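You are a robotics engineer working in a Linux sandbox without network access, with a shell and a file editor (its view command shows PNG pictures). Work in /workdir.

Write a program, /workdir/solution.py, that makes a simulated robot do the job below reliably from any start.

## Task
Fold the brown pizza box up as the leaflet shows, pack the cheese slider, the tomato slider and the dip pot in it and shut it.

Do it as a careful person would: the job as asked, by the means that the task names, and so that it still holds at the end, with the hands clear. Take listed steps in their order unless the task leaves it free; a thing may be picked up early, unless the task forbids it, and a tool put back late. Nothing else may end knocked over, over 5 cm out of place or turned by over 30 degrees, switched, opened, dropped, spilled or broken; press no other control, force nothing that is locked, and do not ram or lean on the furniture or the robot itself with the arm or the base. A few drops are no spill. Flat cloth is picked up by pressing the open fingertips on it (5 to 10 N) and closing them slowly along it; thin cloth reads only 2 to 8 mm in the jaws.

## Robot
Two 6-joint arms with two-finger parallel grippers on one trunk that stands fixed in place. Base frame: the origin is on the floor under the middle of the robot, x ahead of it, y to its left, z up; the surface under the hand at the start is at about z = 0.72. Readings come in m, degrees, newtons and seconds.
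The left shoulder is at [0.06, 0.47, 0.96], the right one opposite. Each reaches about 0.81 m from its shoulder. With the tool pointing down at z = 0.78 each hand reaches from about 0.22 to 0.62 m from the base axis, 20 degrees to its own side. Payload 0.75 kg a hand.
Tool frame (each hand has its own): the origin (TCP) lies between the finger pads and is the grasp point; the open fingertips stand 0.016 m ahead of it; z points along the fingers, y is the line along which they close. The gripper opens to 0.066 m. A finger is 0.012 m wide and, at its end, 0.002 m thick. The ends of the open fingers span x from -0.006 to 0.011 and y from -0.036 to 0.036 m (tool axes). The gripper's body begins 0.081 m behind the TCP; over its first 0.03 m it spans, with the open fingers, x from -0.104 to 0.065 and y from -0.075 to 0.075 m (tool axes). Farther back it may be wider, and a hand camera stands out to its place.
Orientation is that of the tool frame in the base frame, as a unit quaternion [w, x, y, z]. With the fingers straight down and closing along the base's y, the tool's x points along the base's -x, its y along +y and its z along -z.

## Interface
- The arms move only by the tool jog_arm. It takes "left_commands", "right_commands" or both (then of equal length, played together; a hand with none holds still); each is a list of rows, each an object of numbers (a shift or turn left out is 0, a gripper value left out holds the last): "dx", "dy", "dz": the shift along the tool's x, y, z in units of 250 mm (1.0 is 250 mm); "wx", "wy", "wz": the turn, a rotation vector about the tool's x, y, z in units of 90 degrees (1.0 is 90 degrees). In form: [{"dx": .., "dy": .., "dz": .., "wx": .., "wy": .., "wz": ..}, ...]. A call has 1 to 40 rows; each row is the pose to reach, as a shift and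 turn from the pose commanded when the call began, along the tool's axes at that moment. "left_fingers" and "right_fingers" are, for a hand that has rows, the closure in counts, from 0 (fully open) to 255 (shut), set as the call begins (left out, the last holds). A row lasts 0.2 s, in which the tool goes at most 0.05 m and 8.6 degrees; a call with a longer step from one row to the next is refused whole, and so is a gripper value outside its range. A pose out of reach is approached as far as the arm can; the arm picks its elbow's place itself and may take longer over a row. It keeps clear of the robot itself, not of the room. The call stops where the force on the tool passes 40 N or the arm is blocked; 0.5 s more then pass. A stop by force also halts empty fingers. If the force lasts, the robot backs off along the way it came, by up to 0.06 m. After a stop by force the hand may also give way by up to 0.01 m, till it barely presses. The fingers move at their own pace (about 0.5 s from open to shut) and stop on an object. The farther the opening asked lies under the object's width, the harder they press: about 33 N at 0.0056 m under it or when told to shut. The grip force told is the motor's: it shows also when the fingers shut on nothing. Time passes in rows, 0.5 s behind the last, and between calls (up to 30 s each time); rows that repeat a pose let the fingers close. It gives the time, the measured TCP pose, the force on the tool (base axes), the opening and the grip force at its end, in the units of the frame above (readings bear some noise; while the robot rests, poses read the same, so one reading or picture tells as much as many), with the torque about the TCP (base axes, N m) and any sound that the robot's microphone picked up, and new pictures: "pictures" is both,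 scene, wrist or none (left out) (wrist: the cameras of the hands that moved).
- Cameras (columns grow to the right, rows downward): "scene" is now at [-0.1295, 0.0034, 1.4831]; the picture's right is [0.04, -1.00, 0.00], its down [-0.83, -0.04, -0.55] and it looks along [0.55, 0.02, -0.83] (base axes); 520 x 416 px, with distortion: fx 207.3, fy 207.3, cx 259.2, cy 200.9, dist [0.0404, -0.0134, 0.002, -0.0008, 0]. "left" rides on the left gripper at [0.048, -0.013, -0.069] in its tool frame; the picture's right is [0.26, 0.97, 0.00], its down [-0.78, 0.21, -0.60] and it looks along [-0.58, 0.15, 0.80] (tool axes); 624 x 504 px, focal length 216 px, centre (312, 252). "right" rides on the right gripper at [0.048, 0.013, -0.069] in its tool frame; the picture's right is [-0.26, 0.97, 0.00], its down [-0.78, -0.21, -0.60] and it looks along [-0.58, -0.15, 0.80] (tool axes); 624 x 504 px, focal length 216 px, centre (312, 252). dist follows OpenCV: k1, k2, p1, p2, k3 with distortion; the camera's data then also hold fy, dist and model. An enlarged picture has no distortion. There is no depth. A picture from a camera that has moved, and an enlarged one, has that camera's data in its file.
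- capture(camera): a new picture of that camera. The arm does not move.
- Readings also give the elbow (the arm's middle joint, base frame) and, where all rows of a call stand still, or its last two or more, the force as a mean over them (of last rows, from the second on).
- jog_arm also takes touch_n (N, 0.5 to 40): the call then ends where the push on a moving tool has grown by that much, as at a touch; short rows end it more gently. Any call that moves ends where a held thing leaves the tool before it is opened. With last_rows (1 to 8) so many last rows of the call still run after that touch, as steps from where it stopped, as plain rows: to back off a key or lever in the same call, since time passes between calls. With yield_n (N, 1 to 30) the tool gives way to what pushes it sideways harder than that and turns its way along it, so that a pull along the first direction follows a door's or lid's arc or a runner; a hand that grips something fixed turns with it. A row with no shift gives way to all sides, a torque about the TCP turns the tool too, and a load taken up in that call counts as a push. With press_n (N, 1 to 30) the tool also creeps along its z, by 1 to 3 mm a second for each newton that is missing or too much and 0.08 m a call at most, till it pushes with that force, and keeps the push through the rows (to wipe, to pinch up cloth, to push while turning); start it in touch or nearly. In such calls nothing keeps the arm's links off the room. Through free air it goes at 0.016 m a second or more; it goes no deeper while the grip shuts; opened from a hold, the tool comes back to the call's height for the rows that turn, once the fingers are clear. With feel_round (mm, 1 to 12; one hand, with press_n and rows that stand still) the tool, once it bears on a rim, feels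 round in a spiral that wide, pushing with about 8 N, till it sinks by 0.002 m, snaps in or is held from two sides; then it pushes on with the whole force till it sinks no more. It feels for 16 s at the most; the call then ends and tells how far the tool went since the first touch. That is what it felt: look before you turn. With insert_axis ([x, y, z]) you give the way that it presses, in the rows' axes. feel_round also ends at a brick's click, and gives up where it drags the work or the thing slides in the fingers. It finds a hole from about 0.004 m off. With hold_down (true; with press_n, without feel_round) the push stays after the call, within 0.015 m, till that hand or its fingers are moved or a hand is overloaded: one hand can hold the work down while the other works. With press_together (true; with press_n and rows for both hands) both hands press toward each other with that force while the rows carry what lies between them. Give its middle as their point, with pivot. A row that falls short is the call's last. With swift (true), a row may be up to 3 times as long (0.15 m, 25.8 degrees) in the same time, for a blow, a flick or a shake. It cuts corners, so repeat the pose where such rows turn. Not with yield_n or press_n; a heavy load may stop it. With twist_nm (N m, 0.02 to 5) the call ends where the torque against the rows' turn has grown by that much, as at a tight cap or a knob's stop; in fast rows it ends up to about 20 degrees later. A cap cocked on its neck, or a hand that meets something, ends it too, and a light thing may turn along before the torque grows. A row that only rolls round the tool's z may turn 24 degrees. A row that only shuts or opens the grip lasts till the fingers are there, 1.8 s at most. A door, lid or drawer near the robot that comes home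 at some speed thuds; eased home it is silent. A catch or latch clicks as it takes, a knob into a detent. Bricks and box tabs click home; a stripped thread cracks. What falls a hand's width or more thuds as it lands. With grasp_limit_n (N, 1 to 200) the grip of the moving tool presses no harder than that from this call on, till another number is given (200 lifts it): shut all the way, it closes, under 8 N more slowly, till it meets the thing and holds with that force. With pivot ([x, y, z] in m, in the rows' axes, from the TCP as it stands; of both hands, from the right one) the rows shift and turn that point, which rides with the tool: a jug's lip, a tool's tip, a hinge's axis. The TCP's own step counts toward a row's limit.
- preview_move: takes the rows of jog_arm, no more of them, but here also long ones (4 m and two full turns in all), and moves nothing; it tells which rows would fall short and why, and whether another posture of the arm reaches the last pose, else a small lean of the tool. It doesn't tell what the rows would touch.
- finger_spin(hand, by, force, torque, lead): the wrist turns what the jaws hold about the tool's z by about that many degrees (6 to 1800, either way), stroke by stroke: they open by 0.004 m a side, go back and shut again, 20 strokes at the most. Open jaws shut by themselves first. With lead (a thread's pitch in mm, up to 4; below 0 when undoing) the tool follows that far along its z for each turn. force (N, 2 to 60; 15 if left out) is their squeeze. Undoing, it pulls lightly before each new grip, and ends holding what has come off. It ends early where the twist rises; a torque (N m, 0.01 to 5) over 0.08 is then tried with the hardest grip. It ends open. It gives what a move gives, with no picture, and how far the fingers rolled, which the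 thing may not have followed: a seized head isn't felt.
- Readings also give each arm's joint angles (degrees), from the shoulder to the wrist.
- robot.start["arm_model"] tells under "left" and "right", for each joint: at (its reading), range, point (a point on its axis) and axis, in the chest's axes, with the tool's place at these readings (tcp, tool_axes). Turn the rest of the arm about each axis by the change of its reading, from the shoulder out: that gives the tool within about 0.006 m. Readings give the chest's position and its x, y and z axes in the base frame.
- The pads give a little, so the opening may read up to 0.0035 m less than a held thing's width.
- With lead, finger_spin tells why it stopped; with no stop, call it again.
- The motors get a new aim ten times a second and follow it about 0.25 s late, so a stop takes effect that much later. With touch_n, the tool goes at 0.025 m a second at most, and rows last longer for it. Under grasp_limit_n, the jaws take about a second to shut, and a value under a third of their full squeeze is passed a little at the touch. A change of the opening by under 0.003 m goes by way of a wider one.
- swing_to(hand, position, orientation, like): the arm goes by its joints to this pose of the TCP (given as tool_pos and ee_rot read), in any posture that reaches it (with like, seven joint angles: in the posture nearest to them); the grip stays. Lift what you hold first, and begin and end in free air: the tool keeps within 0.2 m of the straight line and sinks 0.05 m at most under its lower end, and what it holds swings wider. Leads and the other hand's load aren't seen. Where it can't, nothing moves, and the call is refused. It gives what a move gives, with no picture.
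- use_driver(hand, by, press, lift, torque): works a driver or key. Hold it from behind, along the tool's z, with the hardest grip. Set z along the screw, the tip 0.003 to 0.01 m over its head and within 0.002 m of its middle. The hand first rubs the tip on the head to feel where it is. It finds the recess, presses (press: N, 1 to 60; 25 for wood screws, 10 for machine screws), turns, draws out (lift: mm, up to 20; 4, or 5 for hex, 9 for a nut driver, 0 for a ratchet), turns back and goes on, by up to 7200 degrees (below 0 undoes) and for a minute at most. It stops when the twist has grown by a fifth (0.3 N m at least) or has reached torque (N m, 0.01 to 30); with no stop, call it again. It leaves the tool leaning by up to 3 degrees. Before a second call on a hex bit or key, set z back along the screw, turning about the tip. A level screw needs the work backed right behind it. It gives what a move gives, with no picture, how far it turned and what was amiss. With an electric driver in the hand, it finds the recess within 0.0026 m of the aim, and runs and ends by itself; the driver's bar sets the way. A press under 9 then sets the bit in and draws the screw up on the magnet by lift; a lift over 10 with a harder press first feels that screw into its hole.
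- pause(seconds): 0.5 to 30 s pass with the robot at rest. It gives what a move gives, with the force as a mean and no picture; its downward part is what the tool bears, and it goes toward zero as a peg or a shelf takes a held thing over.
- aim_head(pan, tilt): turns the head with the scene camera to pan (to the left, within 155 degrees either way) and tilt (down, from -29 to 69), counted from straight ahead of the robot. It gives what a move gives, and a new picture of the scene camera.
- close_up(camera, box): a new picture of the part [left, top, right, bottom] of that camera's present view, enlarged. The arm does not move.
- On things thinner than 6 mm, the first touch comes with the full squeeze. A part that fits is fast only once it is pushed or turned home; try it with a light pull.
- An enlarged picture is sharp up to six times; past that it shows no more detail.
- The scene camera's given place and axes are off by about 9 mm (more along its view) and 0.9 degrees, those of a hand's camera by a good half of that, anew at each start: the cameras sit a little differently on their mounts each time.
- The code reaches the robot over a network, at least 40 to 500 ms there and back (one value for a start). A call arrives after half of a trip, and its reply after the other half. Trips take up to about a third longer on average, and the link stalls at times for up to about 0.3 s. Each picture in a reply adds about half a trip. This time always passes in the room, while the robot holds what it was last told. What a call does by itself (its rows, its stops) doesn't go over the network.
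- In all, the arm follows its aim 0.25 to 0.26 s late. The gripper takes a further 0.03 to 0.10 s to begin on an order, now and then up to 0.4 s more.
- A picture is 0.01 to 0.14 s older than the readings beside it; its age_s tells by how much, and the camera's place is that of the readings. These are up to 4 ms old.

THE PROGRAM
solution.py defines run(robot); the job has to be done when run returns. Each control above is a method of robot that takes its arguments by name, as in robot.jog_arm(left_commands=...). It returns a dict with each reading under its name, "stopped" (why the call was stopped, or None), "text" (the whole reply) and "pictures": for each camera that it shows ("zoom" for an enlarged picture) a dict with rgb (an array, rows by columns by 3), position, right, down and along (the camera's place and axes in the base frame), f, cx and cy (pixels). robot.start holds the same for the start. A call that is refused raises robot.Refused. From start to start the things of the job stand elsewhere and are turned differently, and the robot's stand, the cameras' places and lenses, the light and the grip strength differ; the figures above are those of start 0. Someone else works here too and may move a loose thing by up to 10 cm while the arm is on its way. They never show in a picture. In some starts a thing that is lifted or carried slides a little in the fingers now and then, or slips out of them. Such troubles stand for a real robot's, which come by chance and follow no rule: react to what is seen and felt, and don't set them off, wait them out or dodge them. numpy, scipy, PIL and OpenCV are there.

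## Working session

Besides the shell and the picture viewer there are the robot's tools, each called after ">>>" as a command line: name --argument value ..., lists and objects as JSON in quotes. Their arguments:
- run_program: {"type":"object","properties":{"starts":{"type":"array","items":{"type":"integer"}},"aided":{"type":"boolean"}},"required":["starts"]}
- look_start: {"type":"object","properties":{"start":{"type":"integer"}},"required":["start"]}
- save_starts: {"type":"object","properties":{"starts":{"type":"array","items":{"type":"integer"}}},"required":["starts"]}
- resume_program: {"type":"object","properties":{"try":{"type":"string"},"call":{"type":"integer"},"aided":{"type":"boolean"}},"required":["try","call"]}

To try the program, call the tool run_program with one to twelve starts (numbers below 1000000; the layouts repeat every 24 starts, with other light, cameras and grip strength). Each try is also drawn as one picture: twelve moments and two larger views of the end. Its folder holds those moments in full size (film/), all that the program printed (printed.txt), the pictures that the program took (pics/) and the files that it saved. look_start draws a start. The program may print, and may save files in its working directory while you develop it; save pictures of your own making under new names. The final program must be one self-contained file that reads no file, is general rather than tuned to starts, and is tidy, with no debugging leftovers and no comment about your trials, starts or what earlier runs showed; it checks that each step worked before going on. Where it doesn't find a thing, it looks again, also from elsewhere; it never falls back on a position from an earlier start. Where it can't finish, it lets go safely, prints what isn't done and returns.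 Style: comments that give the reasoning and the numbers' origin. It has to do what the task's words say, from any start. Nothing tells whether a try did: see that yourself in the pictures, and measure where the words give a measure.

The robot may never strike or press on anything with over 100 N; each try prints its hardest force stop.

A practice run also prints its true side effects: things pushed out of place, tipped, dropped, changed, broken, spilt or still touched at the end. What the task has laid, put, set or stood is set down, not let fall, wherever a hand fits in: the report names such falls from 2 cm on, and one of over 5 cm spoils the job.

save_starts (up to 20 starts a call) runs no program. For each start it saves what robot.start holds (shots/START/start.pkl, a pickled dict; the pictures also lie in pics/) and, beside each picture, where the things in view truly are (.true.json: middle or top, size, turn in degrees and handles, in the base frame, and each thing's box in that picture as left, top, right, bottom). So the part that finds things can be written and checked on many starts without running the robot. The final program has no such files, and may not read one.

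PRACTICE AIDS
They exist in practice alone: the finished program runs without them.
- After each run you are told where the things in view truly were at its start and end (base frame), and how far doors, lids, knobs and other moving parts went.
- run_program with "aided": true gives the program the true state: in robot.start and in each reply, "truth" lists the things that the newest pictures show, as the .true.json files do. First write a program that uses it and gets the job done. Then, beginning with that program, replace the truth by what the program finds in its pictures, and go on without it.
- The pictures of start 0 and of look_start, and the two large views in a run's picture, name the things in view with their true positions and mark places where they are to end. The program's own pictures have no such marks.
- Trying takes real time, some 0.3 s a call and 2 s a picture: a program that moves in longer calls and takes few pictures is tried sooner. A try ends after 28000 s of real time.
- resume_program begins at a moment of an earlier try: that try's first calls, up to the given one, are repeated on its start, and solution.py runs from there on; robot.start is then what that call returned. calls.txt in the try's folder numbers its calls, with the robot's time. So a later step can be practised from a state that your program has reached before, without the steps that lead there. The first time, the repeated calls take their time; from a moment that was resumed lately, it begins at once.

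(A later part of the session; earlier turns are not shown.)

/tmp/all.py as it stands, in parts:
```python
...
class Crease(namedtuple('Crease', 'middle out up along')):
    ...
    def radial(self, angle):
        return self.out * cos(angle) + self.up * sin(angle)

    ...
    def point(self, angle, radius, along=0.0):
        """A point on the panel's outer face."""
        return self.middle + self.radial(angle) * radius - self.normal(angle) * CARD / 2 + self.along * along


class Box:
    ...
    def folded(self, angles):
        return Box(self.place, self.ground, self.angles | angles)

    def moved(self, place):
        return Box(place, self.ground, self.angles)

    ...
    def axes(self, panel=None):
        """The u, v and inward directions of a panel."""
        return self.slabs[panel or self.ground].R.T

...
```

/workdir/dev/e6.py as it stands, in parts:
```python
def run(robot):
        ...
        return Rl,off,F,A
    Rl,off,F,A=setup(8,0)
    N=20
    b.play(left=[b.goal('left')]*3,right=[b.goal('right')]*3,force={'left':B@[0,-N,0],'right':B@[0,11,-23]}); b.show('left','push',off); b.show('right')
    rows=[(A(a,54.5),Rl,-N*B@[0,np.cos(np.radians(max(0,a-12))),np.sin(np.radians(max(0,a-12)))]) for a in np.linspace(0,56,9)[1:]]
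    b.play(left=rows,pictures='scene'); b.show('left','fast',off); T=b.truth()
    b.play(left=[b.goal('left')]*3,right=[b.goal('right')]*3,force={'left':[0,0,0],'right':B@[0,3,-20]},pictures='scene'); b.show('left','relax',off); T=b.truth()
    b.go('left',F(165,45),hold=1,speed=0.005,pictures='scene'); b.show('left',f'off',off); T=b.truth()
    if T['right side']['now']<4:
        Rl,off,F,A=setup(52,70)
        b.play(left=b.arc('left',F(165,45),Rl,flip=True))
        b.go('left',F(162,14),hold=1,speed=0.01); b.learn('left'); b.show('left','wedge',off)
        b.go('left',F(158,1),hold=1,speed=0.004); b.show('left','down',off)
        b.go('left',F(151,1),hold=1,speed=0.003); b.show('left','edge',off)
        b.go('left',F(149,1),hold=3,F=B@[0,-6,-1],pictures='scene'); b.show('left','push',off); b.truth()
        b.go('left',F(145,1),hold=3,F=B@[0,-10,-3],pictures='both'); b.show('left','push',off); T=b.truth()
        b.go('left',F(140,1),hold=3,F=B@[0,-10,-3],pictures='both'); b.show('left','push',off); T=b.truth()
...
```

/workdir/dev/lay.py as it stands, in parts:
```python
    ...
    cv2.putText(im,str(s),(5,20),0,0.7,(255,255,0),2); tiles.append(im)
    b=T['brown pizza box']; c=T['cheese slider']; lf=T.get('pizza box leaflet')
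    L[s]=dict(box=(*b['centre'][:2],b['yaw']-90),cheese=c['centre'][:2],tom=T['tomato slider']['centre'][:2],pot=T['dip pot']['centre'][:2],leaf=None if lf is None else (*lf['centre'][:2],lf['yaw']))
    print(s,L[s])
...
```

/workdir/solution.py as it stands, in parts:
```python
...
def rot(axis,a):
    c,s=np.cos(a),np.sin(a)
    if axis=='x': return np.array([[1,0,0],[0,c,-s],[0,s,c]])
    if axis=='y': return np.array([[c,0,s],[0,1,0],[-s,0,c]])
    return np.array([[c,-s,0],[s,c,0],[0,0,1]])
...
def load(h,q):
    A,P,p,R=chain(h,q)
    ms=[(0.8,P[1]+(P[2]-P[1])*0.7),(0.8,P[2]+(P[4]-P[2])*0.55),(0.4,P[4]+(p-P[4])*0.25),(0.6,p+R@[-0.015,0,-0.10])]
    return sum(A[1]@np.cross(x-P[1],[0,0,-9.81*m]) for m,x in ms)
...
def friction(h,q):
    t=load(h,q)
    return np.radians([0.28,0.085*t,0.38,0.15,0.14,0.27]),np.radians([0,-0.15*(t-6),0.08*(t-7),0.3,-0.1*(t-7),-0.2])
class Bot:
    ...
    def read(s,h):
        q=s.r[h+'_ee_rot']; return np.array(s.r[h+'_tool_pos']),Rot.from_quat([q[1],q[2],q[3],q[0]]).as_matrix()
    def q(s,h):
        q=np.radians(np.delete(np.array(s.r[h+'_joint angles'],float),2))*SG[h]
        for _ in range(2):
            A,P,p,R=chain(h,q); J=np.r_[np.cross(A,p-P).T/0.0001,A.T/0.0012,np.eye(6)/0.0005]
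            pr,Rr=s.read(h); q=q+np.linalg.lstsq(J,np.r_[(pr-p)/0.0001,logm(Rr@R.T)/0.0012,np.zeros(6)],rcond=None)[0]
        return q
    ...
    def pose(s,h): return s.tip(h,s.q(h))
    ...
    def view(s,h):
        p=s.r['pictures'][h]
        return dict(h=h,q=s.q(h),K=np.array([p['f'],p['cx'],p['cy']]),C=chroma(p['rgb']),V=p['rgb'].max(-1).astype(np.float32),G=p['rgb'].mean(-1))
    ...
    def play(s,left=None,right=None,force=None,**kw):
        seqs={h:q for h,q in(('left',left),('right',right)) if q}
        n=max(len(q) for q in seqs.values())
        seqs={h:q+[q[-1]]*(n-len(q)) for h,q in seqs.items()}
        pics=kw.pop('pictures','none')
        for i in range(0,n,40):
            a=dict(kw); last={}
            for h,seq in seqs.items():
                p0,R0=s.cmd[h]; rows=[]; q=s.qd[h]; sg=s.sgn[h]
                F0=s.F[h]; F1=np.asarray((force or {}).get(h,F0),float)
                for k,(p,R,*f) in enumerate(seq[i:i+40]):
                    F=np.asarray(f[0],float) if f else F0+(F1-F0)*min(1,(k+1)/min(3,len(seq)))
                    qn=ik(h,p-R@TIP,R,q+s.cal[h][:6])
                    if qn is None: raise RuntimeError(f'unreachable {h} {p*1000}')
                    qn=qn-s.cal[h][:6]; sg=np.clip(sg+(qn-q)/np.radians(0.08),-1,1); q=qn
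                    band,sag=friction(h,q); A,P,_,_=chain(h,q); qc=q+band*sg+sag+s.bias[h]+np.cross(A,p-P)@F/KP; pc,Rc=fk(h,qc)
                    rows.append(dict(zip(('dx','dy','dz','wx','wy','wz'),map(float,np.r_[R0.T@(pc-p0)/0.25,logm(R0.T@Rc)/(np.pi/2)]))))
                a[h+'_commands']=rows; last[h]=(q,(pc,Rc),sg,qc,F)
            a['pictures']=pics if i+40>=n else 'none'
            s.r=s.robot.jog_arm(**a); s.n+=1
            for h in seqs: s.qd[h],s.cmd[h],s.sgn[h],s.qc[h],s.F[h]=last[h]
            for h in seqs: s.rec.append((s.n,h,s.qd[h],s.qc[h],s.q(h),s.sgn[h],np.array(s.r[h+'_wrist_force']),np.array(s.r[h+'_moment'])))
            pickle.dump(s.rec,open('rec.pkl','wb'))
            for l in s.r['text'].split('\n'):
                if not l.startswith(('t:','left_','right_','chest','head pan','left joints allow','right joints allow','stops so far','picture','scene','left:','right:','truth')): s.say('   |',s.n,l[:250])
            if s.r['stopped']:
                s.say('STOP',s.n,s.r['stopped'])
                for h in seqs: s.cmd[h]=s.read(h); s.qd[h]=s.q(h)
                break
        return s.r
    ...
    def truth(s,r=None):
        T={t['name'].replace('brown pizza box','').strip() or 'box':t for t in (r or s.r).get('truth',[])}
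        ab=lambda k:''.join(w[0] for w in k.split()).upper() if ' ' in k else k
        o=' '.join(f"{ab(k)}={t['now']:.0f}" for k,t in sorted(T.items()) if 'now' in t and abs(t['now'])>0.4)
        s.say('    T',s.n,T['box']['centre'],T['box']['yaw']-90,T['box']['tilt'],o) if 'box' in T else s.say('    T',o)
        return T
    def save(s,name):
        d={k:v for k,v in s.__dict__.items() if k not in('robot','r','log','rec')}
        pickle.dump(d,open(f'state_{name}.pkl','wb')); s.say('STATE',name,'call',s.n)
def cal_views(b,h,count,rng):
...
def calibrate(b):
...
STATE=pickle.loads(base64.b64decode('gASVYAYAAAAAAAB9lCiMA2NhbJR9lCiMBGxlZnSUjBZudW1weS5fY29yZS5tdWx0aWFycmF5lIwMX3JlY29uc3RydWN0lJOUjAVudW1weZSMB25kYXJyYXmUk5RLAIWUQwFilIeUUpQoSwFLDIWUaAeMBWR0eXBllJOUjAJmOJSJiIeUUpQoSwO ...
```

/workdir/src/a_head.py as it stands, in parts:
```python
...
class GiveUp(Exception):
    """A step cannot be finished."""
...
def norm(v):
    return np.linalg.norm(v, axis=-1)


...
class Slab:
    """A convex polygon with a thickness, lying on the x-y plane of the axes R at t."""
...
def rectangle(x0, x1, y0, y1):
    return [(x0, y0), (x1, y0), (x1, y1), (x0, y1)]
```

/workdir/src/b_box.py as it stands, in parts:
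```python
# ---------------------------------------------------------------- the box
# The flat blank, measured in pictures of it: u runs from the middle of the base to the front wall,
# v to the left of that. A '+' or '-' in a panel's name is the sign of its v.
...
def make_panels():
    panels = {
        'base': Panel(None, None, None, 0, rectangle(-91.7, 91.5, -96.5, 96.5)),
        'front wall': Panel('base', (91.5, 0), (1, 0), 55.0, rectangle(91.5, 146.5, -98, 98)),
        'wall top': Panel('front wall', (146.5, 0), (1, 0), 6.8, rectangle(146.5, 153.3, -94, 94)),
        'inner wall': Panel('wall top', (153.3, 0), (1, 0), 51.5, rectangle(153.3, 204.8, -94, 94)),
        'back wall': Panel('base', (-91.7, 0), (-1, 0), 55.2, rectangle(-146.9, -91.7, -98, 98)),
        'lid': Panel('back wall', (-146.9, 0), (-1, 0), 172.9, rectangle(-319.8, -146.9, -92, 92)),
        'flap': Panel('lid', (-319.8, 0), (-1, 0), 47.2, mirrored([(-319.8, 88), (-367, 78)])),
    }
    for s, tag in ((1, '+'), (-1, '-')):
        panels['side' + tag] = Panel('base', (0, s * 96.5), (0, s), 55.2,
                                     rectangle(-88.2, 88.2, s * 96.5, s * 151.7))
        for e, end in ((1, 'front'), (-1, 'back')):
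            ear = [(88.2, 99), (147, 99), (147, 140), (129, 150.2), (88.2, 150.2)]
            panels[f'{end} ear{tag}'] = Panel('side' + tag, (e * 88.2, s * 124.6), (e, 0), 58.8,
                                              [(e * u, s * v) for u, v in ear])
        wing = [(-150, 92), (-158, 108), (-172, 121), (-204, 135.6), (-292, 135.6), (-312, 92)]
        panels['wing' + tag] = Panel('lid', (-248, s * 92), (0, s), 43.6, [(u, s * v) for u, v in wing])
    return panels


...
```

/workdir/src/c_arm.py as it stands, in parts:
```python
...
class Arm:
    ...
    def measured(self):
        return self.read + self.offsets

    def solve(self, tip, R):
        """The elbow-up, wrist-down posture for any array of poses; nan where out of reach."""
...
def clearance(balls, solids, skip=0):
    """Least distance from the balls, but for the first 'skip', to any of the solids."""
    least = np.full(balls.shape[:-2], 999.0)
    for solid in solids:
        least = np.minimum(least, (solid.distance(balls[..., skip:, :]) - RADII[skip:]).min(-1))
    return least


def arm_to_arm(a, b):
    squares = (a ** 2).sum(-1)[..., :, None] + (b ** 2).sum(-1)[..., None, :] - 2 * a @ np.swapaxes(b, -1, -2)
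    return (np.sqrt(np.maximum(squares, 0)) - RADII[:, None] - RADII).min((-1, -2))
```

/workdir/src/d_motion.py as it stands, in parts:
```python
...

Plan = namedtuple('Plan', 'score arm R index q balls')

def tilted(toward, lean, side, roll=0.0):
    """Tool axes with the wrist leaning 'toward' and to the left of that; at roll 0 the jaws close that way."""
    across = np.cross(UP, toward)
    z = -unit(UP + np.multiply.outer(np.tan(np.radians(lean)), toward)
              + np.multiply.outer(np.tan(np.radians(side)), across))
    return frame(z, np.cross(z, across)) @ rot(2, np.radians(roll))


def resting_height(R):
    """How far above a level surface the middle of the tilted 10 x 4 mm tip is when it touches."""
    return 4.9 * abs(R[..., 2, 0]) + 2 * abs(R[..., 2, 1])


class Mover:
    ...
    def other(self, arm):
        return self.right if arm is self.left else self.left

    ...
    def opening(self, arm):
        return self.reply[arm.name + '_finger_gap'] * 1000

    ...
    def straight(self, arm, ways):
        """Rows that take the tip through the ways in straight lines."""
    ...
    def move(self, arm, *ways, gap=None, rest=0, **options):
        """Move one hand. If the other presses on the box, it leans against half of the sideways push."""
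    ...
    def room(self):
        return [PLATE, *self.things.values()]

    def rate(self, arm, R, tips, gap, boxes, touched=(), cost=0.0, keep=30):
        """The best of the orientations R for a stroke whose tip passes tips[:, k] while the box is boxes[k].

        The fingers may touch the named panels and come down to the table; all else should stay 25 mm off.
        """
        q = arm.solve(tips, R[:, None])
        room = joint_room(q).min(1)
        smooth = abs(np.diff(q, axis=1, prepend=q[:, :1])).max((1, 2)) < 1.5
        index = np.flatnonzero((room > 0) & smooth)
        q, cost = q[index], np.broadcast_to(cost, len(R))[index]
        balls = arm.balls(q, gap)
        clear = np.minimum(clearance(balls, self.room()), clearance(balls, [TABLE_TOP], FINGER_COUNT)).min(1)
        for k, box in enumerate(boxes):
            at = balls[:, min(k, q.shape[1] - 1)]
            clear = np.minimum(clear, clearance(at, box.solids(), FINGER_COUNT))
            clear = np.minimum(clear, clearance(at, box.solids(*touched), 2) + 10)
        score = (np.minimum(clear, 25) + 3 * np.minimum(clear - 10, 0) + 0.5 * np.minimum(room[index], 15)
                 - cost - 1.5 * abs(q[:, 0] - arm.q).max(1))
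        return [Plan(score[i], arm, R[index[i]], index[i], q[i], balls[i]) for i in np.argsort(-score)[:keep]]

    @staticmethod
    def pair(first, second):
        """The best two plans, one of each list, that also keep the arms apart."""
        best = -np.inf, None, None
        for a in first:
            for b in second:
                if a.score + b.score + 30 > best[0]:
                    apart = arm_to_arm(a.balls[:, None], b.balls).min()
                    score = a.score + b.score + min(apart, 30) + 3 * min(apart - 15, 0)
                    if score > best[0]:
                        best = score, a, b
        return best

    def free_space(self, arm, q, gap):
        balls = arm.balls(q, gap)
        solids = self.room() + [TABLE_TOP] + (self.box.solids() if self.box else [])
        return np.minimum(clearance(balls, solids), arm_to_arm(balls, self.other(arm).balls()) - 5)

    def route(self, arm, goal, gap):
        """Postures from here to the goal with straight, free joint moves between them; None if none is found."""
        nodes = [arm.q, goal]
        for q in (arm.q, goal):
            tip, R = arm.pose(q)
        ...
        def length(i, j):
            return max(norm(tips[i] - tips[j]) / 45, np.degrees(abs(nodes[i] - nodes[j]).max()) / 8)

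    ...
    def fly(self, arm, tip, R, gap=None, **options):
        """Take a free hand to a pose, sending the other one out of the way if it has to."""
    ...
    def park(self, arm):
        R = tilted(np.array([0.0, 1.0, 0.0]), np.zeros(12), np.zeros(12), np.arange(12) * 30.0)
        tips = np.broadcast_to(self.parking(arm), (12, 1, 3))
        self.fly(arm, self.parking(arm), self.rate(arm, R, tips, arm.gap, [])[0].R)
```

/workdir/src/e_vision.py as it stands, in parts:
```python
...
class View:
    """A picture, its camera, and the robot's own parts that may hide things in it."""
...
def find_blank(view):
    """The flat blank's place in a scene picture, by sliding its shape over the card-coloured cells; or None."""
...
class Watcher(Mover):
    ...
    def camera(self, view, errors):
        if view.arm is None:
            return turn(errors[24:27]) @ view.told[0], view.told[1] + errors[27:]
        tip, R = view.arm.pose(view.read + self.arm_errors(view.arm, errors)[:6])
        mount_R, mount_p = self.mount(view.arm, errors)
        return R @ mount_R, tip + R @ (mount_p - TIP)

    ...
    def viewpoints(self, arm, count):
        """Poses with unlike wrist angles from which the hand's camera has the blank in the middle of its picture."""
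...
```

```bash
cd /workdir/src && python3 - <<'E'
s=open('d_motion.py').read()
i=s.index('    @staticmethod\n    def pair'); j=s.index('    def free_space')
s=s[:i]+'''    @staticmethod
    def pair(first, second):
        """The best two plans, one of each list, that also keep the arms apart: score and both plans."""
        best = -np.inf, None, None
        scores, balls = np.array([b.score for b in second]), np.array([b.balls for b in second], np.float32)
        for a in first if second else ():
            hopeful = np.flatnonzero(a.score + scores + 30 > best[0])
            if len(hopeful):
                apart = arm_to_arm(a.balls.astype(np.float32), balls[hopeful, :, None]).min((1, 2))
                total = a.score + scores[hopeful] + np.minimum(apart, 30) + 3 * np.minimum(apart - 15, 0)
                if total.max() > best[0]:
                    best = total.max(), a, second[hopeful[total.argmax()]]
        return best

'''+s[j:]
s=s.replace("'score arm R index q balls'","'score arm R index tips q balls'").replace("index[i], q[i], balls[i]) for i in np.argsort(-score)[:keep]]","index[i], tips[index[i]], q[i], balls[i])\n                for i in np.argsort(-score)[:keep]]")
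open('d_motion.py','w').write(s)
E
cat > f_fold.py <<'E'
# ---------------------------------------------------------------- folding
# Measured on this card: a crease bent to some angle springs back to 0.64 of what that exceeds 15 degrees,
# and resists with about 1.6 N mm a radian for each mm of its length.

HOLD_FORCE = 20.0       # on the base: with the finger's friction enough for the folds, and well under the 40 N stop
EDGE_PUSH = 15.0        # on a flat panel's edge: well over the joints' friction, well under what the holder bears
FOLD_GAP = 40.0


def rest_after(peak):
    return 0.64 * max(peak - 15, 0)


def peak_for(rest):
    return rest / 0.64 + 15


def fold_force(angle, rest, length, radius):
    return 1.6 * length * np.radians(max(angle - max(rest, rest_after(angle)), 0)) / radius


def outer_finger(R, outward, gap):
    """From between the jaws to the end of the finger that lies toward 'outward'."""
    y = R[..., 1]
    return y * np.sign(np.sum(y * outward, axis=-1, keepdims=True)) * gap / 2


class Folder(Watcher):
    """The folds. One hand presses the box on the table, the other works."""

    def pressing_plans(self, arm, spots, boxes, keep=300):
        """Ways to press with the shut fingers on one of the spots."""
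        n = 900
        lean, side = self.rng.uniform(-46, 46, (2, n))
        R = tilted(np.array([1.0, 0, 0]), lean, side, self.rng.uniform(-180, 180, n))
        tips = np.array(spots)[self.rng.integers(len(spots), size=n)] + np.outer(resting_height(R), UP)
        tilt = np.degrees(np.arccos(-R[:, 2, 2]))
        return self.rate(arm, R, tips[:, None], 0, boxes, [self.box.ground],
                         0.1 * tilt + np.maximum(tilt - 42, 0), keep)

    def team(self, options):
        """Of several (worker's plans, holder's plans), the best pair."""
        score, work, hold = max((self.pair(*option) for option in options), key=lambda found: found[0])
        self.note('team', score, work, hold)
        if score < 0:
            raise GiveUp('there is no room for both hands')
        return work, hold

    def hover(self, arm, tip, R, gap):
        """Come to a place above the work and take out what the arm is off there."""
        self.fly(arm, tip, R, gap)
        self.move(arm, Way(tip, R), rest=1)

    def press(self, plan, force=HOLD_FORCE):
        tip, R = plan.tips[0], plan.R
        self.hover(plan.arm, tip + UP * 18, R, 0)
        self.move(plan.arm, Way(tip, R, step=6), Way(tip, R, -UP * force), rest=1)

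    def lift_off(self, arm, height=30):
        tip, R = arm.pose(arm.measured())
        self.move(arm, Way(tip, R), Way(tip + UP * height, R))

    def slide_to(self, place, arms):
        """Drag the box under pressing fingers, which grip the card better than the table does."""
        start, end = self.box, self.box.moved(place)
        spots = [(u, v) for u in (-65, 0, 65) for v in (-70, 0, 70)]
        if len(arms) == 1:
            plans = self.pressing_plans(arms[0], [start.at(*spot) for spot in spots], [start])[:1]
        else:
            plans = self.team([[self.pressing_plans(arm, [start.at(s * u, s * v)], [start], 40)
                                for arm, s in zip(arms, (1, -1))] for u, v in ((65, 75), (0, 80), (-30, 80))])
        for plan in plans:
            self.press(plan, 14)
        under = {plan.arm: (plan.tips[0] - start.at(0, 0, 0)) @ start.axes().T for plan in plans}
        aims = {plan.arm: plan.tips[0] for plan in plans}
        for pull in (5, 8, 11):
            left = {arm: (end.at(*spot) - arm.pose(arm.measured())[0]) * [1, 1, 0] for arm, spot in under.items()}
            if max(norm(d) for d in left.values()) < 5:
                break
            count = int(max(norm(end.at(*under[arm]) - aims[arm]) for arm in under) / 10) + 3
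            paths = {}
            for plan in plans:
                goal, d = end.at(*under[plan.arm]), left[plan.arm]
                force = pull * d / max(norm(d), 5) - UP * 14
                paths[plan.arm] = [(plan.arm.solve(tip, plan.R), force)
                                   for tip in [*np.linspace(aims[plan.arm], goal, count), goal]]
                aims[plan.arm] = goal
            self.play(paths)
        paths = {}
        for arm in under:
            arm.q = arm.measured()
            tip, R = arm.pose()
            paths[arm] = self.straight(arm, [Way(tip, R), Way(tip + UP * 40, R)])
        self.play(paths)
        self.box = end

    def edge_stroke(self, name, R, along, start, peak):
        """Where the outer finger's end goes to raise a panel: angle, place and force for each step.

        Flat card offers no gap to get under, so the finger pushes on its edge and takes it up by friction.
        As the panel rises its edge rides 12 mm up the finger, and from there the finger's end pushes on its face.
        """
        crease, reach = self.box.crease(name), PANELS[name].reach
        ramp = np.degrees(np.arctan2(R[..., 2] @ -crease.out, -R[..., 2, 2])) - 6
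        down_finger = -(np.multiply.outer(cos(ramp), UP) + np.multiply.outer(sin(ramp), crease.out))
        steps = []
        for angle in np.linspace(start, peak, int((peak - start) / 6) + 2):
            edge = crease.point(angle, reach, along)
            depth = np.interp(angle, [25, 60], [0, 12]) if start < 8 else min(edge[2] - TABLE - 2, 12)
            tip = np.where((angle < 90 - ramp)[..., None], edge + depth * down_finger,
                           crease.point(angle, reach - depth, along))
            push = np.interp(angle, [25, 55], [EDGE_PUSH if start < 8 else 6, 0])
            force = (0.8 * fold_force(angle, start, 176, reach - depth) * crease.normal(angle)
                     - push * crease.radial(angle))
            steps.append((angle, tip - outer_finger(R, crease.out, FOLD_GAP), force))
        return steps

    def raising_frames(self, crease, n=250):
        """The open hand leaning 18 degrees away from the panel, so that the finger's face is a steep ramp."""
        lean, side = self.rng.uniform(10, 28, n), self.rng.uniform(-32, 32, n)
        return (tilted(crease.out, lean, side, self.rng.choice([0, 180], n)),
                0.5 * abs(lean - 18) + 0.2 * abs(side))

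    def plan_raising(self, name, peak):
        box, crease = self.box, self.box.crease(name)
        angles = np.linspace(0, peak, 5)
        boxes = [box.folded({name: angle}) for angle in angles]
        options = []
        for along in (-50, 0, 50):
            R, cost = self.raising_frames(crease)
            steps = self.edge_stroke(name, R, along, 0, peak)
            tips = np.stack([steps[k][1] for k in np.linspace(0, len(steps) - 1, 5).astype(int)], 1)
            tips[:, 0] += crease.out * 8
            spots = [crease.middle + crease.along * (along + aside) - crease.out * inward + UP * CARD / 2
                     for aside in (-20, 0, 20) for inward in (100, 120, 140, 155)]
            options += [(self.rate(arm, R, tips, FOLD_GAP, boxes, [name], cost + abs(along) / 25),
                         self.pressing_plans(self.other(arm), spots, boxes[::2])) for arm in self.arms]
        return self.team(options)

    def engage_edge(self, arm, R, first, outward, flat):
        """Bring the finger down beside the edge, onto the table if the panel is flat, and up to it."""
        _, tip, force = first
        tip = tip + UP * 4.9 * abs(R[2, 0])
        self.hover(arm, tip + outward * 8 + UP * 12, R, FOLD_GAP)
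        down = -UP * 3 * flat
        self.move(arm, Way(tip + outward * 7, R, down, 5), Way(tip, R, down, 4), Way(tip, R, force + down), rest=1)

    def raise_panel(self, name, rest, slack, dwell=0):
        """Fold a panel up from the table and past its place, until it stays within 'slack' of 'rest'."""
        peak = peak_for(rest)
        work, hold = self.plan_raising(name, peak)
        arm, R = work.arm, work.R
        along = (work.tips[-1] - self.box.crease(name).middle) @ self.box.crease(name).along
        self.press(hold)
        for _ in range(4):
            crease, start = self.box.crease(name), self.box.angles[name]
            steps = self.edge_stroke(name, R, along, start, peak)
            self.engage_edge(arm, R, steps[0], crease.out, start < 8)
            self.trace(arm, name, [Way(tip, R, force) for _, tip, force in steps])
            if dwell:
                self.take(self.robot.pause(seconds=dwell))
            back = [tip for angle, tip, _ in steps if angle > rest_after(peak) - 20][::-3]
            self.move(arm, *[Way(tip, R, step=20) for tip in back[1:]], Way(back[-1] - R[:, 2] * 50, R, step=20))
            self.look({name: rest_after(peak)})
            now = self.box.angles[name]
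            if now > rest - slack:
                self.lift_off(hold.arm)
                return
            if now > rest / 2:
                peak += min((rest - now) / 0.64, 15)
        raise GiveUp(f'the {name} does not stay up')

    def ear_stroke(self, name, R, start, peak):
        """The shut fingers stand behind the ear, 44 mm out and low down so as not to lean the side over."""
        crease = self.box.crease(name)
        low, top = TABLE + 20, crease.middle[2] + 26
        corners = np.array([(x, y, 0) for x in (-4.9, 4.9) for y in (-2, 2)])
        flanks = np.array([(x, y, -1) for x in (-0.36, 0.2) for y in (-0.45, 0.45)])
        depth = (top - low) / -R[..., 2, 2]
        body = np.concatenate([corners + 0 * depth[..., None, None], corners + flanks * depth[..., None, None]], -2)
        body = body @ np.swapaxes(R, -1, -2)
        steps = []
        for angle in np.linspace(start - 14, peak, int((peak - start) / 9) + 3):
            normal, on_face = crease.normal(angle), crease.point(angle, 44)
            on_face = on_face + crease.along * (low - on_face[2]) / crease.along[2]
            # Stand off by as much as the tapering fingers reach toward the ear below its top edge.
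            tip = on_face - np.multiply.outer((body @ normal).max(-1), normal)
            steps.append((angle, tip, 0.8 * fold_force(angle, start, 51, 44) * normal))
        return steps

    def turn_ear(self, name, rest=86):
        box, peak, n = self.box, peak_for(rest), 400
        u, v = np.sign(PANELS[name].hinge)
        lean, side = self.rng.uniform(-32, 32, (2, n))
        R = tilted(box.crease(name).normal(130) * -1, lean + 10, side, self.rng.uniform(-180, 180, n))
        steps = self.ear_stroke(name, R, box.angles[name], peak)
        steps = [steps[k] for k in np.linspace(0, len(steps) - 1, 6).astype(int)]
        boxes = [box.folded({name: angle}) for angle, _, _ in steps]
        spots = [box.at(-u * a, -v * b) for a in (-20, 10, 40, 65) for b in (-30, 0, 30, 55) if a + b > 20]
        work, hold = self.team([(self.rate(arm, R, np.stack([tip for _, tip, _ in steps], 1), 0, boxes, [name],
                                           0.2 * np.hypot(lean, side)),
                                 self.pressing_plans(self.other(arm), spots, boxes[::5])) for arm in self.arms])
        arm, R = work.arm, work.R
        self.press(hold)
        for _ in range(4):
            steps = self.ear_stroke(name, R, self.box.angles[name], peak)
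            self.hover(arm, steps[0][1] + UP * 50, R, 0)
            self.trace(arm, name, [Way(tip, R, force) for _, tip, force in steps])
            back = [tip for angle, tip, _ in steps if angle > rest - 25][::-2]
            self.move(arm, *[Way(tip, R, step=20) for tip in back[1:]], Way(back[-1] + UP * 70, R, step=20))
            self.look({name: rest_after(peak)})
            now = self.box.angles[name]
            if now > rest - 7:
                self.lift_off(hold.arm)
                return
            if now > rest / 2:
                peak += min((rest - now) / 0.64, 15)
        raise GiveUp(f'the {name} does not stay in')


E
cd /workdir; cat > dev/harness.py <<'E'
import pickle, time
np.set_printoptions(precision=1, suppress=True, linewidth=200)
TRUE={'left side':'side-','right side':'side+','left front ear':'front ear-','right front ear':'front ear+','left back ear':'back ear-','right back ear':'back ear+','left lid wing':'wing-','right lid wing':'wing+','lid flap':'flap'}
SHORT=lambda k:''.join(w[0] for w in k.split()).upper()+k[-1]*(k[-1] in'+-')
class Counter:
    def __init__(s,robot,n=0): s._r=robot; s.start=robot.start; s.Refused=robot.Refused; s.n=n; s.known={}; s.fresh={}
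    def __getattr__(s,k):
        f=getattr(s._r,k)
        def g(**a):
            r=f(**a); s.n+=1; s.learn(r); return r
        return g
    def learn(s,r):
        for t in r.get('truth') or []:
            k=t['name'].replace('brown pizza box','').strip() or 'base'; k=TRUE.get(k,k); s.known[k]=s.fresh[k]=t
def true_box(fresh,box):
    ang={k:t['now'] for k,t in fresh.items() if 'now' in t and k in PANELS}; b=box.folded(ang); P=[];Q=[]
    for k,t in fresh.items():
        if k=='base': P.append(b.at(0,0,1.5,'base')); Q.append(t['centre'])
        elif k in PANELS and k in('side+','side-','front wall','back wall','lid','flap'): P.append(b.crease(k).middle); Q.append(t['pivot'])
    if len(P)<3: return b,None
    P=np.array(P);Q=np.array(Q)*1000+[0,0,.5]; p=P[:,:2]-P[:,:2].mean(0); q=Q[:,:2]-Q[:,:2].mean(0)
    a=np.arctan2(np.sum(p[:,0]*q[:,1]-p[:,1]*q[:,0]),np.sum(p*q)); R=rot(2,a)[:2,:2]
    return b.moved(np.r_[Q[:,:2].mean(0)+R@(b.place[:2]-P[:,:2].mean(0)),b.place[2]+np.degrees(a)]),abs(Q[:,2]-P[:,2]).max()
def known_things(T):
    o={}
    for k in('cheese slider','tomato slider','dip pot'):
        if k in T: c=np.array(T[k]['centre'])*1000; o[k]=Slab([(28*cos(a),28*sin(a)) for a in range(0,360,45)],46,t=np.r_[c[:2],TABLE])
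    if 'pizza box leaflet' in T: c=np.array(T['pizza box leaflet']['centre'])*1000; yaw=T['pizza box leaflet']['yaw']
    else: c=np.array([420,-500,853.]); yaw=-135
    R=rot(2,np.radians(yaw))@rot(0,np.radians(54)); o['leaflet']=Slab(rectangle(-210,210,-164,164),2,R,c)
    return o
class Dev(TOP):
    def __init__(s,robot,state=None):
        s.log=open('log.txt','w'); s.rec=[]; s.shots=[]; s.shift=np.zeros(3); s.fine=False
        super().__init__(Counter(robot)); s.robot.learn(robot.start)
        if state:
            for arm,d in zip(s.arms,state['arms']): arm.__dict__.update(d)
            s.box=Box(*state['box']); s.robot.n=state['n']; s.things={k:Slab(*v) for k,v in state['things'].items()}
            s.__dict__.update(state['more']); s.scene=View(state['scene'],None,None); s.scene.R,s.scene.eye=s.camera(s.scene,s.errors)
    def say(s,*a): print(s.robot.n,*a,file=s.log,flush=True)
    def save(s,name):
        v=s.scene; R,e=v.told
        pickle.dump(dict(arms=[a.__dict__ for a in s.arms],box=(s.box.place,s.box.ground,s.box.angles),n=s.robot.n,things={k:(t.corners,t.thickness,t.R,t.t) for k,t in s.things.items()},
            more={k:getattr(s,k) for k in('errors','shift','items') if hasattr(s,k)},scene=dict(right=R[:,0],down=R[:,1],along=R[:,2],position=e/1000,f=v.focal[0],cx=v.centre[0],cy=v.centre[1],dist=v.lens,rgb=None)),open(f'state_{name}.pkl','wb'))
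        s.say('STATE',name,'t=%.0f'%s.reply.get('t',0))
    def take(s,r):
        for l in r['text'].split('\n'):
            if getattr(s,'reply',None) is not None and l and not l.startswith(('t:','left_','right_','chest','head pan','left joints allow','right joints allow','stops so far','picture','scene','left:','right:','truth','zoom')): s.say('|',l[:220])
        return super().take(r)
    def play(s,paths,gaps=None,**k):
        ok=super().play(paths,gaps,**k)
        for a in paths: s.rec.append((s.robot.n,a.name,a.q,a.measured(),a.sliding,a.force,np.array(s.reply[a.name+'_wrist_force']),a.sent,a.offsets))
        pickle.dump(s.rec,open('rec.pkl','wb')); return ok
    def view(s,picture,arm=None):
        v=super().view(picture,arm)
        s.shots.append(dict(n=s.robot.n,arm=arm and arm.name,pic={k:x for k,x in picture.items() if k!='rgb'},read=[a.read for a in s.arms],gaps=[a.gap for a in s.arms],errors=s.errors,box=s.box and (s.box.place,s.box.ground,s.box.angles),truth=s.reply.get('truth')))
        pickle.dump(s.shots,open('shots.pkl','wb')); return v
    def note(s,what,*a):
        if what=='team':
            sc,w,h=a
            if w is None: s.say('team none'); return
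            d=lambda p:f"{p.arm.name[0]} {p.score:.0f} at {s.local(p.tips[0])[:2].round()} z {(s.box.axes()@p.R[:,2])[:2].round(2).tolist()} q {np.degrees(p.q[0]).round()}"
            s.say(f'team {sc:.0f} apart {arm_to_arm(w.balls[:,None],h.balls).min():.0f}:',d(w),'|',d(h))
        else: s.say(what,*a)
    def local(s,p): return s.box.axes()@(p-s.box.at(0,0,0))
    def show(s,arm,tag=''):
        p=arm.pose(arm.measured())[0]; A=s.box.axes()
        s.say(' ',tag,arm.name[0],'tip',s.local(p),'err',A@(p-arm.pose()[0]),'ff',A@arm.force,'F',A@s.reply[arm.name+'_wrist_force'],'gap %.1f'%s.opening(arm))
    def tell(s,tag=''):
        b,dz=true_box(s.robot.fresh,s.box)
        s.say('   T',tag,b.place+s.shift,'' if dz is None or dz<2.5 else f'dz {dz:.0f}',' '.join(f"{SHORT(k)}={t['now']:.0f}" for k,t in sorted(s.robot.fresh.items()) if abs(t.get('now',0))>0.5))
        return b
    def peek(s,tag='',cam='scene'):
        s.robot.fresh={}; s.take(s.robot.capture(camera=cam)); return s.tell(tag)
    def trace(s,arm,name,ways):
        if not s.fine: s.move(arm,*ways,rest=1); s.show(arm,name); return
        s.show(arm,'start')
        for k in range(0,len(ways),s.fine):
            s.move(arm,*ways[k:k+s.fine]); s.show(arm,name); s.peek()
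    def look(s,angles={}):
        s.box=s.box.folded(angles); s.robot.fresh={}
        for a in s.arms: s.hand_view(a)
        s.zoom_view(s.box.at(0,0,20,'base') if s.box.ground=='base' else s.box.at(-200,0))
        b=s.tell('look'); s.box=b.moved(b.place+s.shift)
    def begin(s):
        s.scene=s.view(s.robot.start['pictures']['scene']); s.box=find_blank(s.scene); s.things=known_things(s.robot.known)
        s.say('found',s.box.place); s.robot.fresh={}; share=s.calibrate(); b,_=true_box(s.robot.fresh,s.box); s.shift=s.box.place-b.place
        s.things=known_things(s.robot.known); s.say('cal share %.2f'%share,s.box.place,'off truth',s.shift,list(s.things))
        for e in(s.errors[:12],s.errors[12:24]): s.say(e*np.r_[[57.3]*9,[1]*3])
        s.save('cal')
_init=View.__init__
def _vi(s,p,arm,balls): _init(s,p if p['rgb'] is not None else dict(p,rgb=np.zeros((416,520,3),np.uint8)),arm,balls)
View.__init__=_vi
def AB(a,b,h=45): return np.array([(a+b)/2**.5,(a-b)/2**.5,h])
def run(robot):
    d=Dev(robot,STATE)
    try: test(d)
    except Exception as e:
        import traceback; d.say(traceback.format_exc()[-900:])
    d.say('END t=%.0f'%d.reply.get('t',0))
E
cat > dev/mk.py <<'E'
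import sys,glob,pickle,base64,re
# mk.py test.py [state.pkl]
s=''.join(open(f).read() for f in sorted(glob.glob('/workdir/src/[a-y]_*.py')))
top=re.findall(r'^class (\w+)\((?:Watcher|Folder|Packer|Closer|Mover)\)',s,re.M)[-1]
s+=f'TOP={top}\n'+open('/workdir/dev/harness.py').read()+open(sys.argv[1]).read()
if len(sys.argv)>2:
    s+="\nimport base64\nSTATE=pickle.loads(base64.b64decode('%s'))\n"%base64.b64encode(open(sys.argv[2],'rb').read()).decode(); print('resume call',pickle.load(open(sys.argv[2],'rb'))['n'])
else: s+='\nSTATE=None\n'
open('/workdir/solution.py','w').write(s)
E
cat > dev/dry.py <<'E'
# kinematic dry run of solution.py on a layout: dry.py layout
import sys,os,glob,json
exec(compile(open('/workdir/solution.py').read(),'/workdir/solution.py','exec'))
os.makedirs('/tmp/dry',exist_ok=True); os.chdir('/tmp/dry')
class Fake:
    Refused=RuntimeError
    def __init__(s,n): s.start=pickle.load(open(f'/workdir/shots/{n}/start.pkl','rb'))
    def pause(s,**k): return s.start
class Dry(Dev):
    t=0
    def say(s,*a): print(*a)
    def take(s,r):
        if getattr(s,'reply',None) is None: super().take(r)
    def play(s,paths,gaps=None,**k):
        for a,g in (gaps or {}).items(): a.gap=g
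        n=max(map(len,paths.values())); s.t+=0.2*n+0.9
        B={a:a.balls(np.array([q for q,_ in (paths[a]+paths[a][-1:]*n)[:n]] if a in paths else [a.q]*n)) for a in s.arms}
        c=min(clearance(B[a],s.room()).min() for a in paths); m=arm_to_arm(*B.values()).min()
        if not min(c,m)>8: print('   CLOSE room %.0f arms %.0f'%(c,m),[a.name for a in paths],sys._getframe(2).f_code.co_name,sys._getframe(3).f_code.co_name)
        for a,p in paths.items(): a.q,a.force=p[-1]; a.read=a.q
        return True
    def look(s,angles={}): s.box=s.box.folded(angles); s.t+=2
    def show(s,*a): pass
    def peek(s,*a,**k): return s.box
    def save(s,n): print('--',n,'t=%.0f'%s.t,'cpu %.0f'%time.process_time())
    def hand_view(s,a): pass
    def zoom_view(s,*a): pass
    def begin(s):
        s.box=Box([*np.array(T['brown pizza box']['centre'][:2])*1000,T['brown pizza box']['yaw']-90]); s.things=known_things(T)
        for arm in s.arms:
            for tip,R in s.viewpoints(arm,6): s.fly(arm,tip,R)
            s.park(arm)
        s.save('cal')
for n in map(int,sys.argv[1:]):
    T={}
    for f in glob.glob(f'/workdir/shots/{n}/pics/*.true.json'):
        for t in json.load(open(f))['things']: T.setdefault(t['name'],t)
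    print('== layout',n); d=Dry(Fake(n))
    try: test(d)
    except GiveUp as e: print('GIVEUP',e)
E
cat > dev/t1.py <<'E'
def test(d):
    d.begin()
    d.slide_to(AB(85,355),d.arms); d.look(); d.save('placed')
    d.fine=4
    d.raise_panel('side-',79,6,dwell=10); d.save('side1')
    d.raise_panel('side+',79,6,dwell=20); d.save('side2')
    d.fine=0
    d.slide_to(AB(85,395),[d.right]); d.look()
    for e in('front ear+','front ear-','back ear-','back ear+'): d.turn_ear(e)
    d.save('ears')
E
python3 dev/mk.py dev/t1.py; time python3 dev/dry.py 1
```

```text
== layout 1
-- cal t=55 cpu 1
team 85 apart 103: l 24 at [65. 75.] z [-0.53, -0.19] q [-65.  56.  70. -40.  32. 102.] | r 30 at [-65. -75.] z [-0.02, 0.05] q [ 30.  25. 129.   4.  29. -17.]
-- placed t=76 cpu 2
team 67 apart 31: r 10 at [  50. -140.] z [-0.36, 0.26] q [ 26.  56.  66.   7.  83. -25.] | l 27 at [50. 58.] z [-0.3, -0.39] q [-65.  56.  67. -17.  29.  86.]
-- side1 t=106 cpu 4
team 72 apart 28: l 15 at [ 50. 141.] z [-0.44, -0.31] q [-63.  46.  91. -52.  25. -59.] | r 29 at [ 30. -44.] z [0.09, 0.11] q [ 37.  33. 111.  13.  32.  72.]
-- side2 t=142 cpu 6
team 78 apart 46: l 16 at [126. 132.] z [-0.29, -0.42] q [-57.  46.  87. -33.  21.  39.] | r 32 at [ 20. -55.] z [0.04, 0.03] q [ 33.  34. 109.   4.  36.  52.]
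team 48 apart 30: r 30 at [ 124. -140.] z [-0.08, -0.09] q [29. 53. 66. -7. 64. 60.] | l -12 at [20. 55.] z [-0.13, -0.6] q [-71.  63.  55.  19.  26. -56.]
team 34 apart 44: r 20 at [-125. -136.] z [-0.13, -0.02] q [ 17.  23. 128.  -8.  35. -34.] | l -16 at [65. 55.] z [0.2, -0.57] q [-73.  68.  46.  38.  46. -75.]
team -81 apart 23: r -68 at [-120.  154.] z [-0.25, 0.43] q [ 52.  29. 128.  42.  44.  22.] | l -37 at [65. 30.] z [-0.5, -0.47] q [-57.  68.  49. -44.  34.  54.]
GIVEUP there is no room for both hands
real	0m8.822s
user	0m8.513s
sys	0m0.272s
```

```bash
cd /workdir/src && python3 - <<'E'
s=open('f_fold.py').read()
s=s.replace("""        return self.rate(arm, R, tips[:, None], 0, boxes, [self.box.ground],
                         0.1 * tilt + np.maximum(tilt - 42, 0), keep)""","""        flat = [name for name in PANELS if all(box.axes(name)[2, 2] > 0.99 for box in boxes)]
        return self.rate(arm, R, tips[:, None], 0, boxes, flat, 0.1 * tilt + np.maximum(tilt - 42, 0), keep)""")
i=s.index('    def ear_stroke'); j=s.index('    def turn_ear')
s=s[:i]+'''    def ear_stroke(self, name, R, start, peak):
        """Where the shut fingers go to push an ear round: angle, place and force for each step.

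        They start high and near the crease, which needs least room, and end low and far out, where the
        growing force leans the side wall over least.
        """
        crease = self.box.crease(name)
        corners = np.array([(x, y, 0) for x in (-4.9, 4.9) for y in (-2, 2)])
        flanks = np.array([(x, y, -1) for x in (-0.36, 0.2) for y in (-0.45, 0.45)])
        steps = []
        for angle in np.linspace(start - 14, peak, int((peak - start) / 9) + 3):
            radius, height = np.interp(angle, [30, 110], [32, 44]), np.interp(angle, [30, 110], [36, 20])
            normal, on_face = crease.normal(angle), crease.point(angle, radius)
            on_face = on_face + crease.along * (TABLE + height - on_face[2]) / crease.along[2]
            # Stand off by as much as the tapering fingers reach toward the ear below its top edge.
            reach = np.maximum((normal @ R @ corners.T).max(-1),
                               (normal @ R @ (corners + flanks * (56 - height)).T).max(-1))
            steps.append((angle, on_face - np.multiply.outer(reach, normal),
                          0.8 * fold_force(angle, start, 51, radius) * normal))
        return steps

'''+s[j:]
s=s.replace("""        spots = [box.at(-u * a, -v * b) for a in (-20, 10, 40, 65) for b in (-30, 0, 30, 55) if a + b > 20]
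""","""        spots = [box.at(a, b) for a in (-40, 0, 40, 75, 115) for b in (-40, 0, 40, 70)
                 if np.hypot(a - 75 * u, b - 70 * v) > 115]
""")
open('f_fold.py','w').write(s)
E
cd /workdir; sed -i 's/AB(85,395)/AB(92,405)/' dev/t1.py; python3 dev/mk.py dev/t1.py; time python3 dev/dry.py 1; python3 -c "
import pickle
s=pickle.load(open('shots/1/start.pkl','rb')); print([j['range'] for j in s['arm_model']['right']['joints']] if 'joints' in s['arm_model']['right'] else s['arm_model']['right'])"
```

```text
== layout 1
-- cal t=55 cpu 1
team 85 apart 99: l 25 at [65. 75.] z [-0.46, -0.21] q [-66.  56.  68. -29.  32. -48.] | r 30 at [-65. -75.] z [-0.02, 0.05] q [ 30.  25. 129.   4.  29. -17.]
-- placed t=76 cpu 2
team 68 apart 44: r 12 at [  50. -140.] z [-0.29, 0.23] q [ 26.  52.  73.   7.  76. -24.] | l 27 at [70. 58.] z [0.02, -0.55] q [-71.  55.  71.  34.  28. -25.]
-- side1 t=108 cpu 3
team 74 apart 25: l 19 at [ 50. 141.] z [-0.4, -0.28] q [-64.  46.  89. -41.  26. -71.] | r 29 at [ 30. -44.] z [0.09, 0.11] q [ 37.  33. 111.  13.  32.  72.]
-- side2 t=143 cpu 5
team 77 apart 46: l 15 at [116. 125.] z [-0.29, -0.42] q [-57.  46.  82. -27.  25.  33.] | r 32 at [-40.  -0.] z [-0.02, 0.06] q [ 37.  29. 120.   6.  33.  51.]
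team 85 apart 38: r 31 at [ 114. -130.] z [-0.08, -0.09] q [29. 50. 67. -7. 66. 60.] | l 24 at [115.  70.] z [-0.43, -0.37] q [-53.  61.  58. -36.  39.  60.]
team 79 apart 111: r 28 at [-115. -130.] z [-0.12, -0.15] q [ 21.  21. 128. -18.  36. 141.] | l 21 at [115.  70.] z [-0.18, -0.37] q [ -58.   60.   57.   -9.   39. -127.]
team 66 apart 54: r 13 at [-114.  130.] z [-0.35, 0.24] q [ 53.  27. 121.  21.  53.  21.] | l 23 at [115.  70.] z [-0.37, -0.43] q [-54.  59.  63. -34.  32. -27.]
   CLOSE room 6 arms 70 ['right'] hover turn_ear
   CLOSE room 6 arms 70 ['right'] hover turn_ear
   CLOSE room 6 arms 54 ['right', 'left'] trace turn_ear
-- ears t=260 cpu 8
{'at': [41.52, 11.06, 0.0, 82.87, -0.03, 87.3, 41.22], 'range': [[-175.0, 175.0], [-104.0, 70.0], [0.0, 0.0], [2.0, 178.0], [-175.0, 175.0], [-105.0, 126.0], [-175.0, 175.0]], 'point': [[0.06, -0.47, -0.0481], [0.06, -0.47, 0.0], [0.06, -0.47, 0.0], [0.1468, -0.3931, 0.283], [0.2962, -0.2609, 0.2693], [0.3709, -0.1947, 0.2624], [0.3693, -0.1963, 0.1577]], 'axis': [[0.0, 0.0, 1.0], [-0.6629, 0.7487, 0.0], [0.0, 0.0, 0.0], [-0.6629, 0.7487, 0.0], [0.747, 0.6613, -0.0686], [-0.6629, 0.7487, -0.0005], [-0.0158, -0.0147, -0.9998]], 'slides': [False, False, False, False, False, False, False], 'tcp': [0.3679, -0.1977, 0.0627], 'tool_axes': [[-0.9999, -0.0044, 0.015], [-0.0046, 0.9999, -0.0146], [-0.015, -0.0147, -0.9998]]}
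real	0m7.557s
user	0m7.451s
sys	0m0.277s
```

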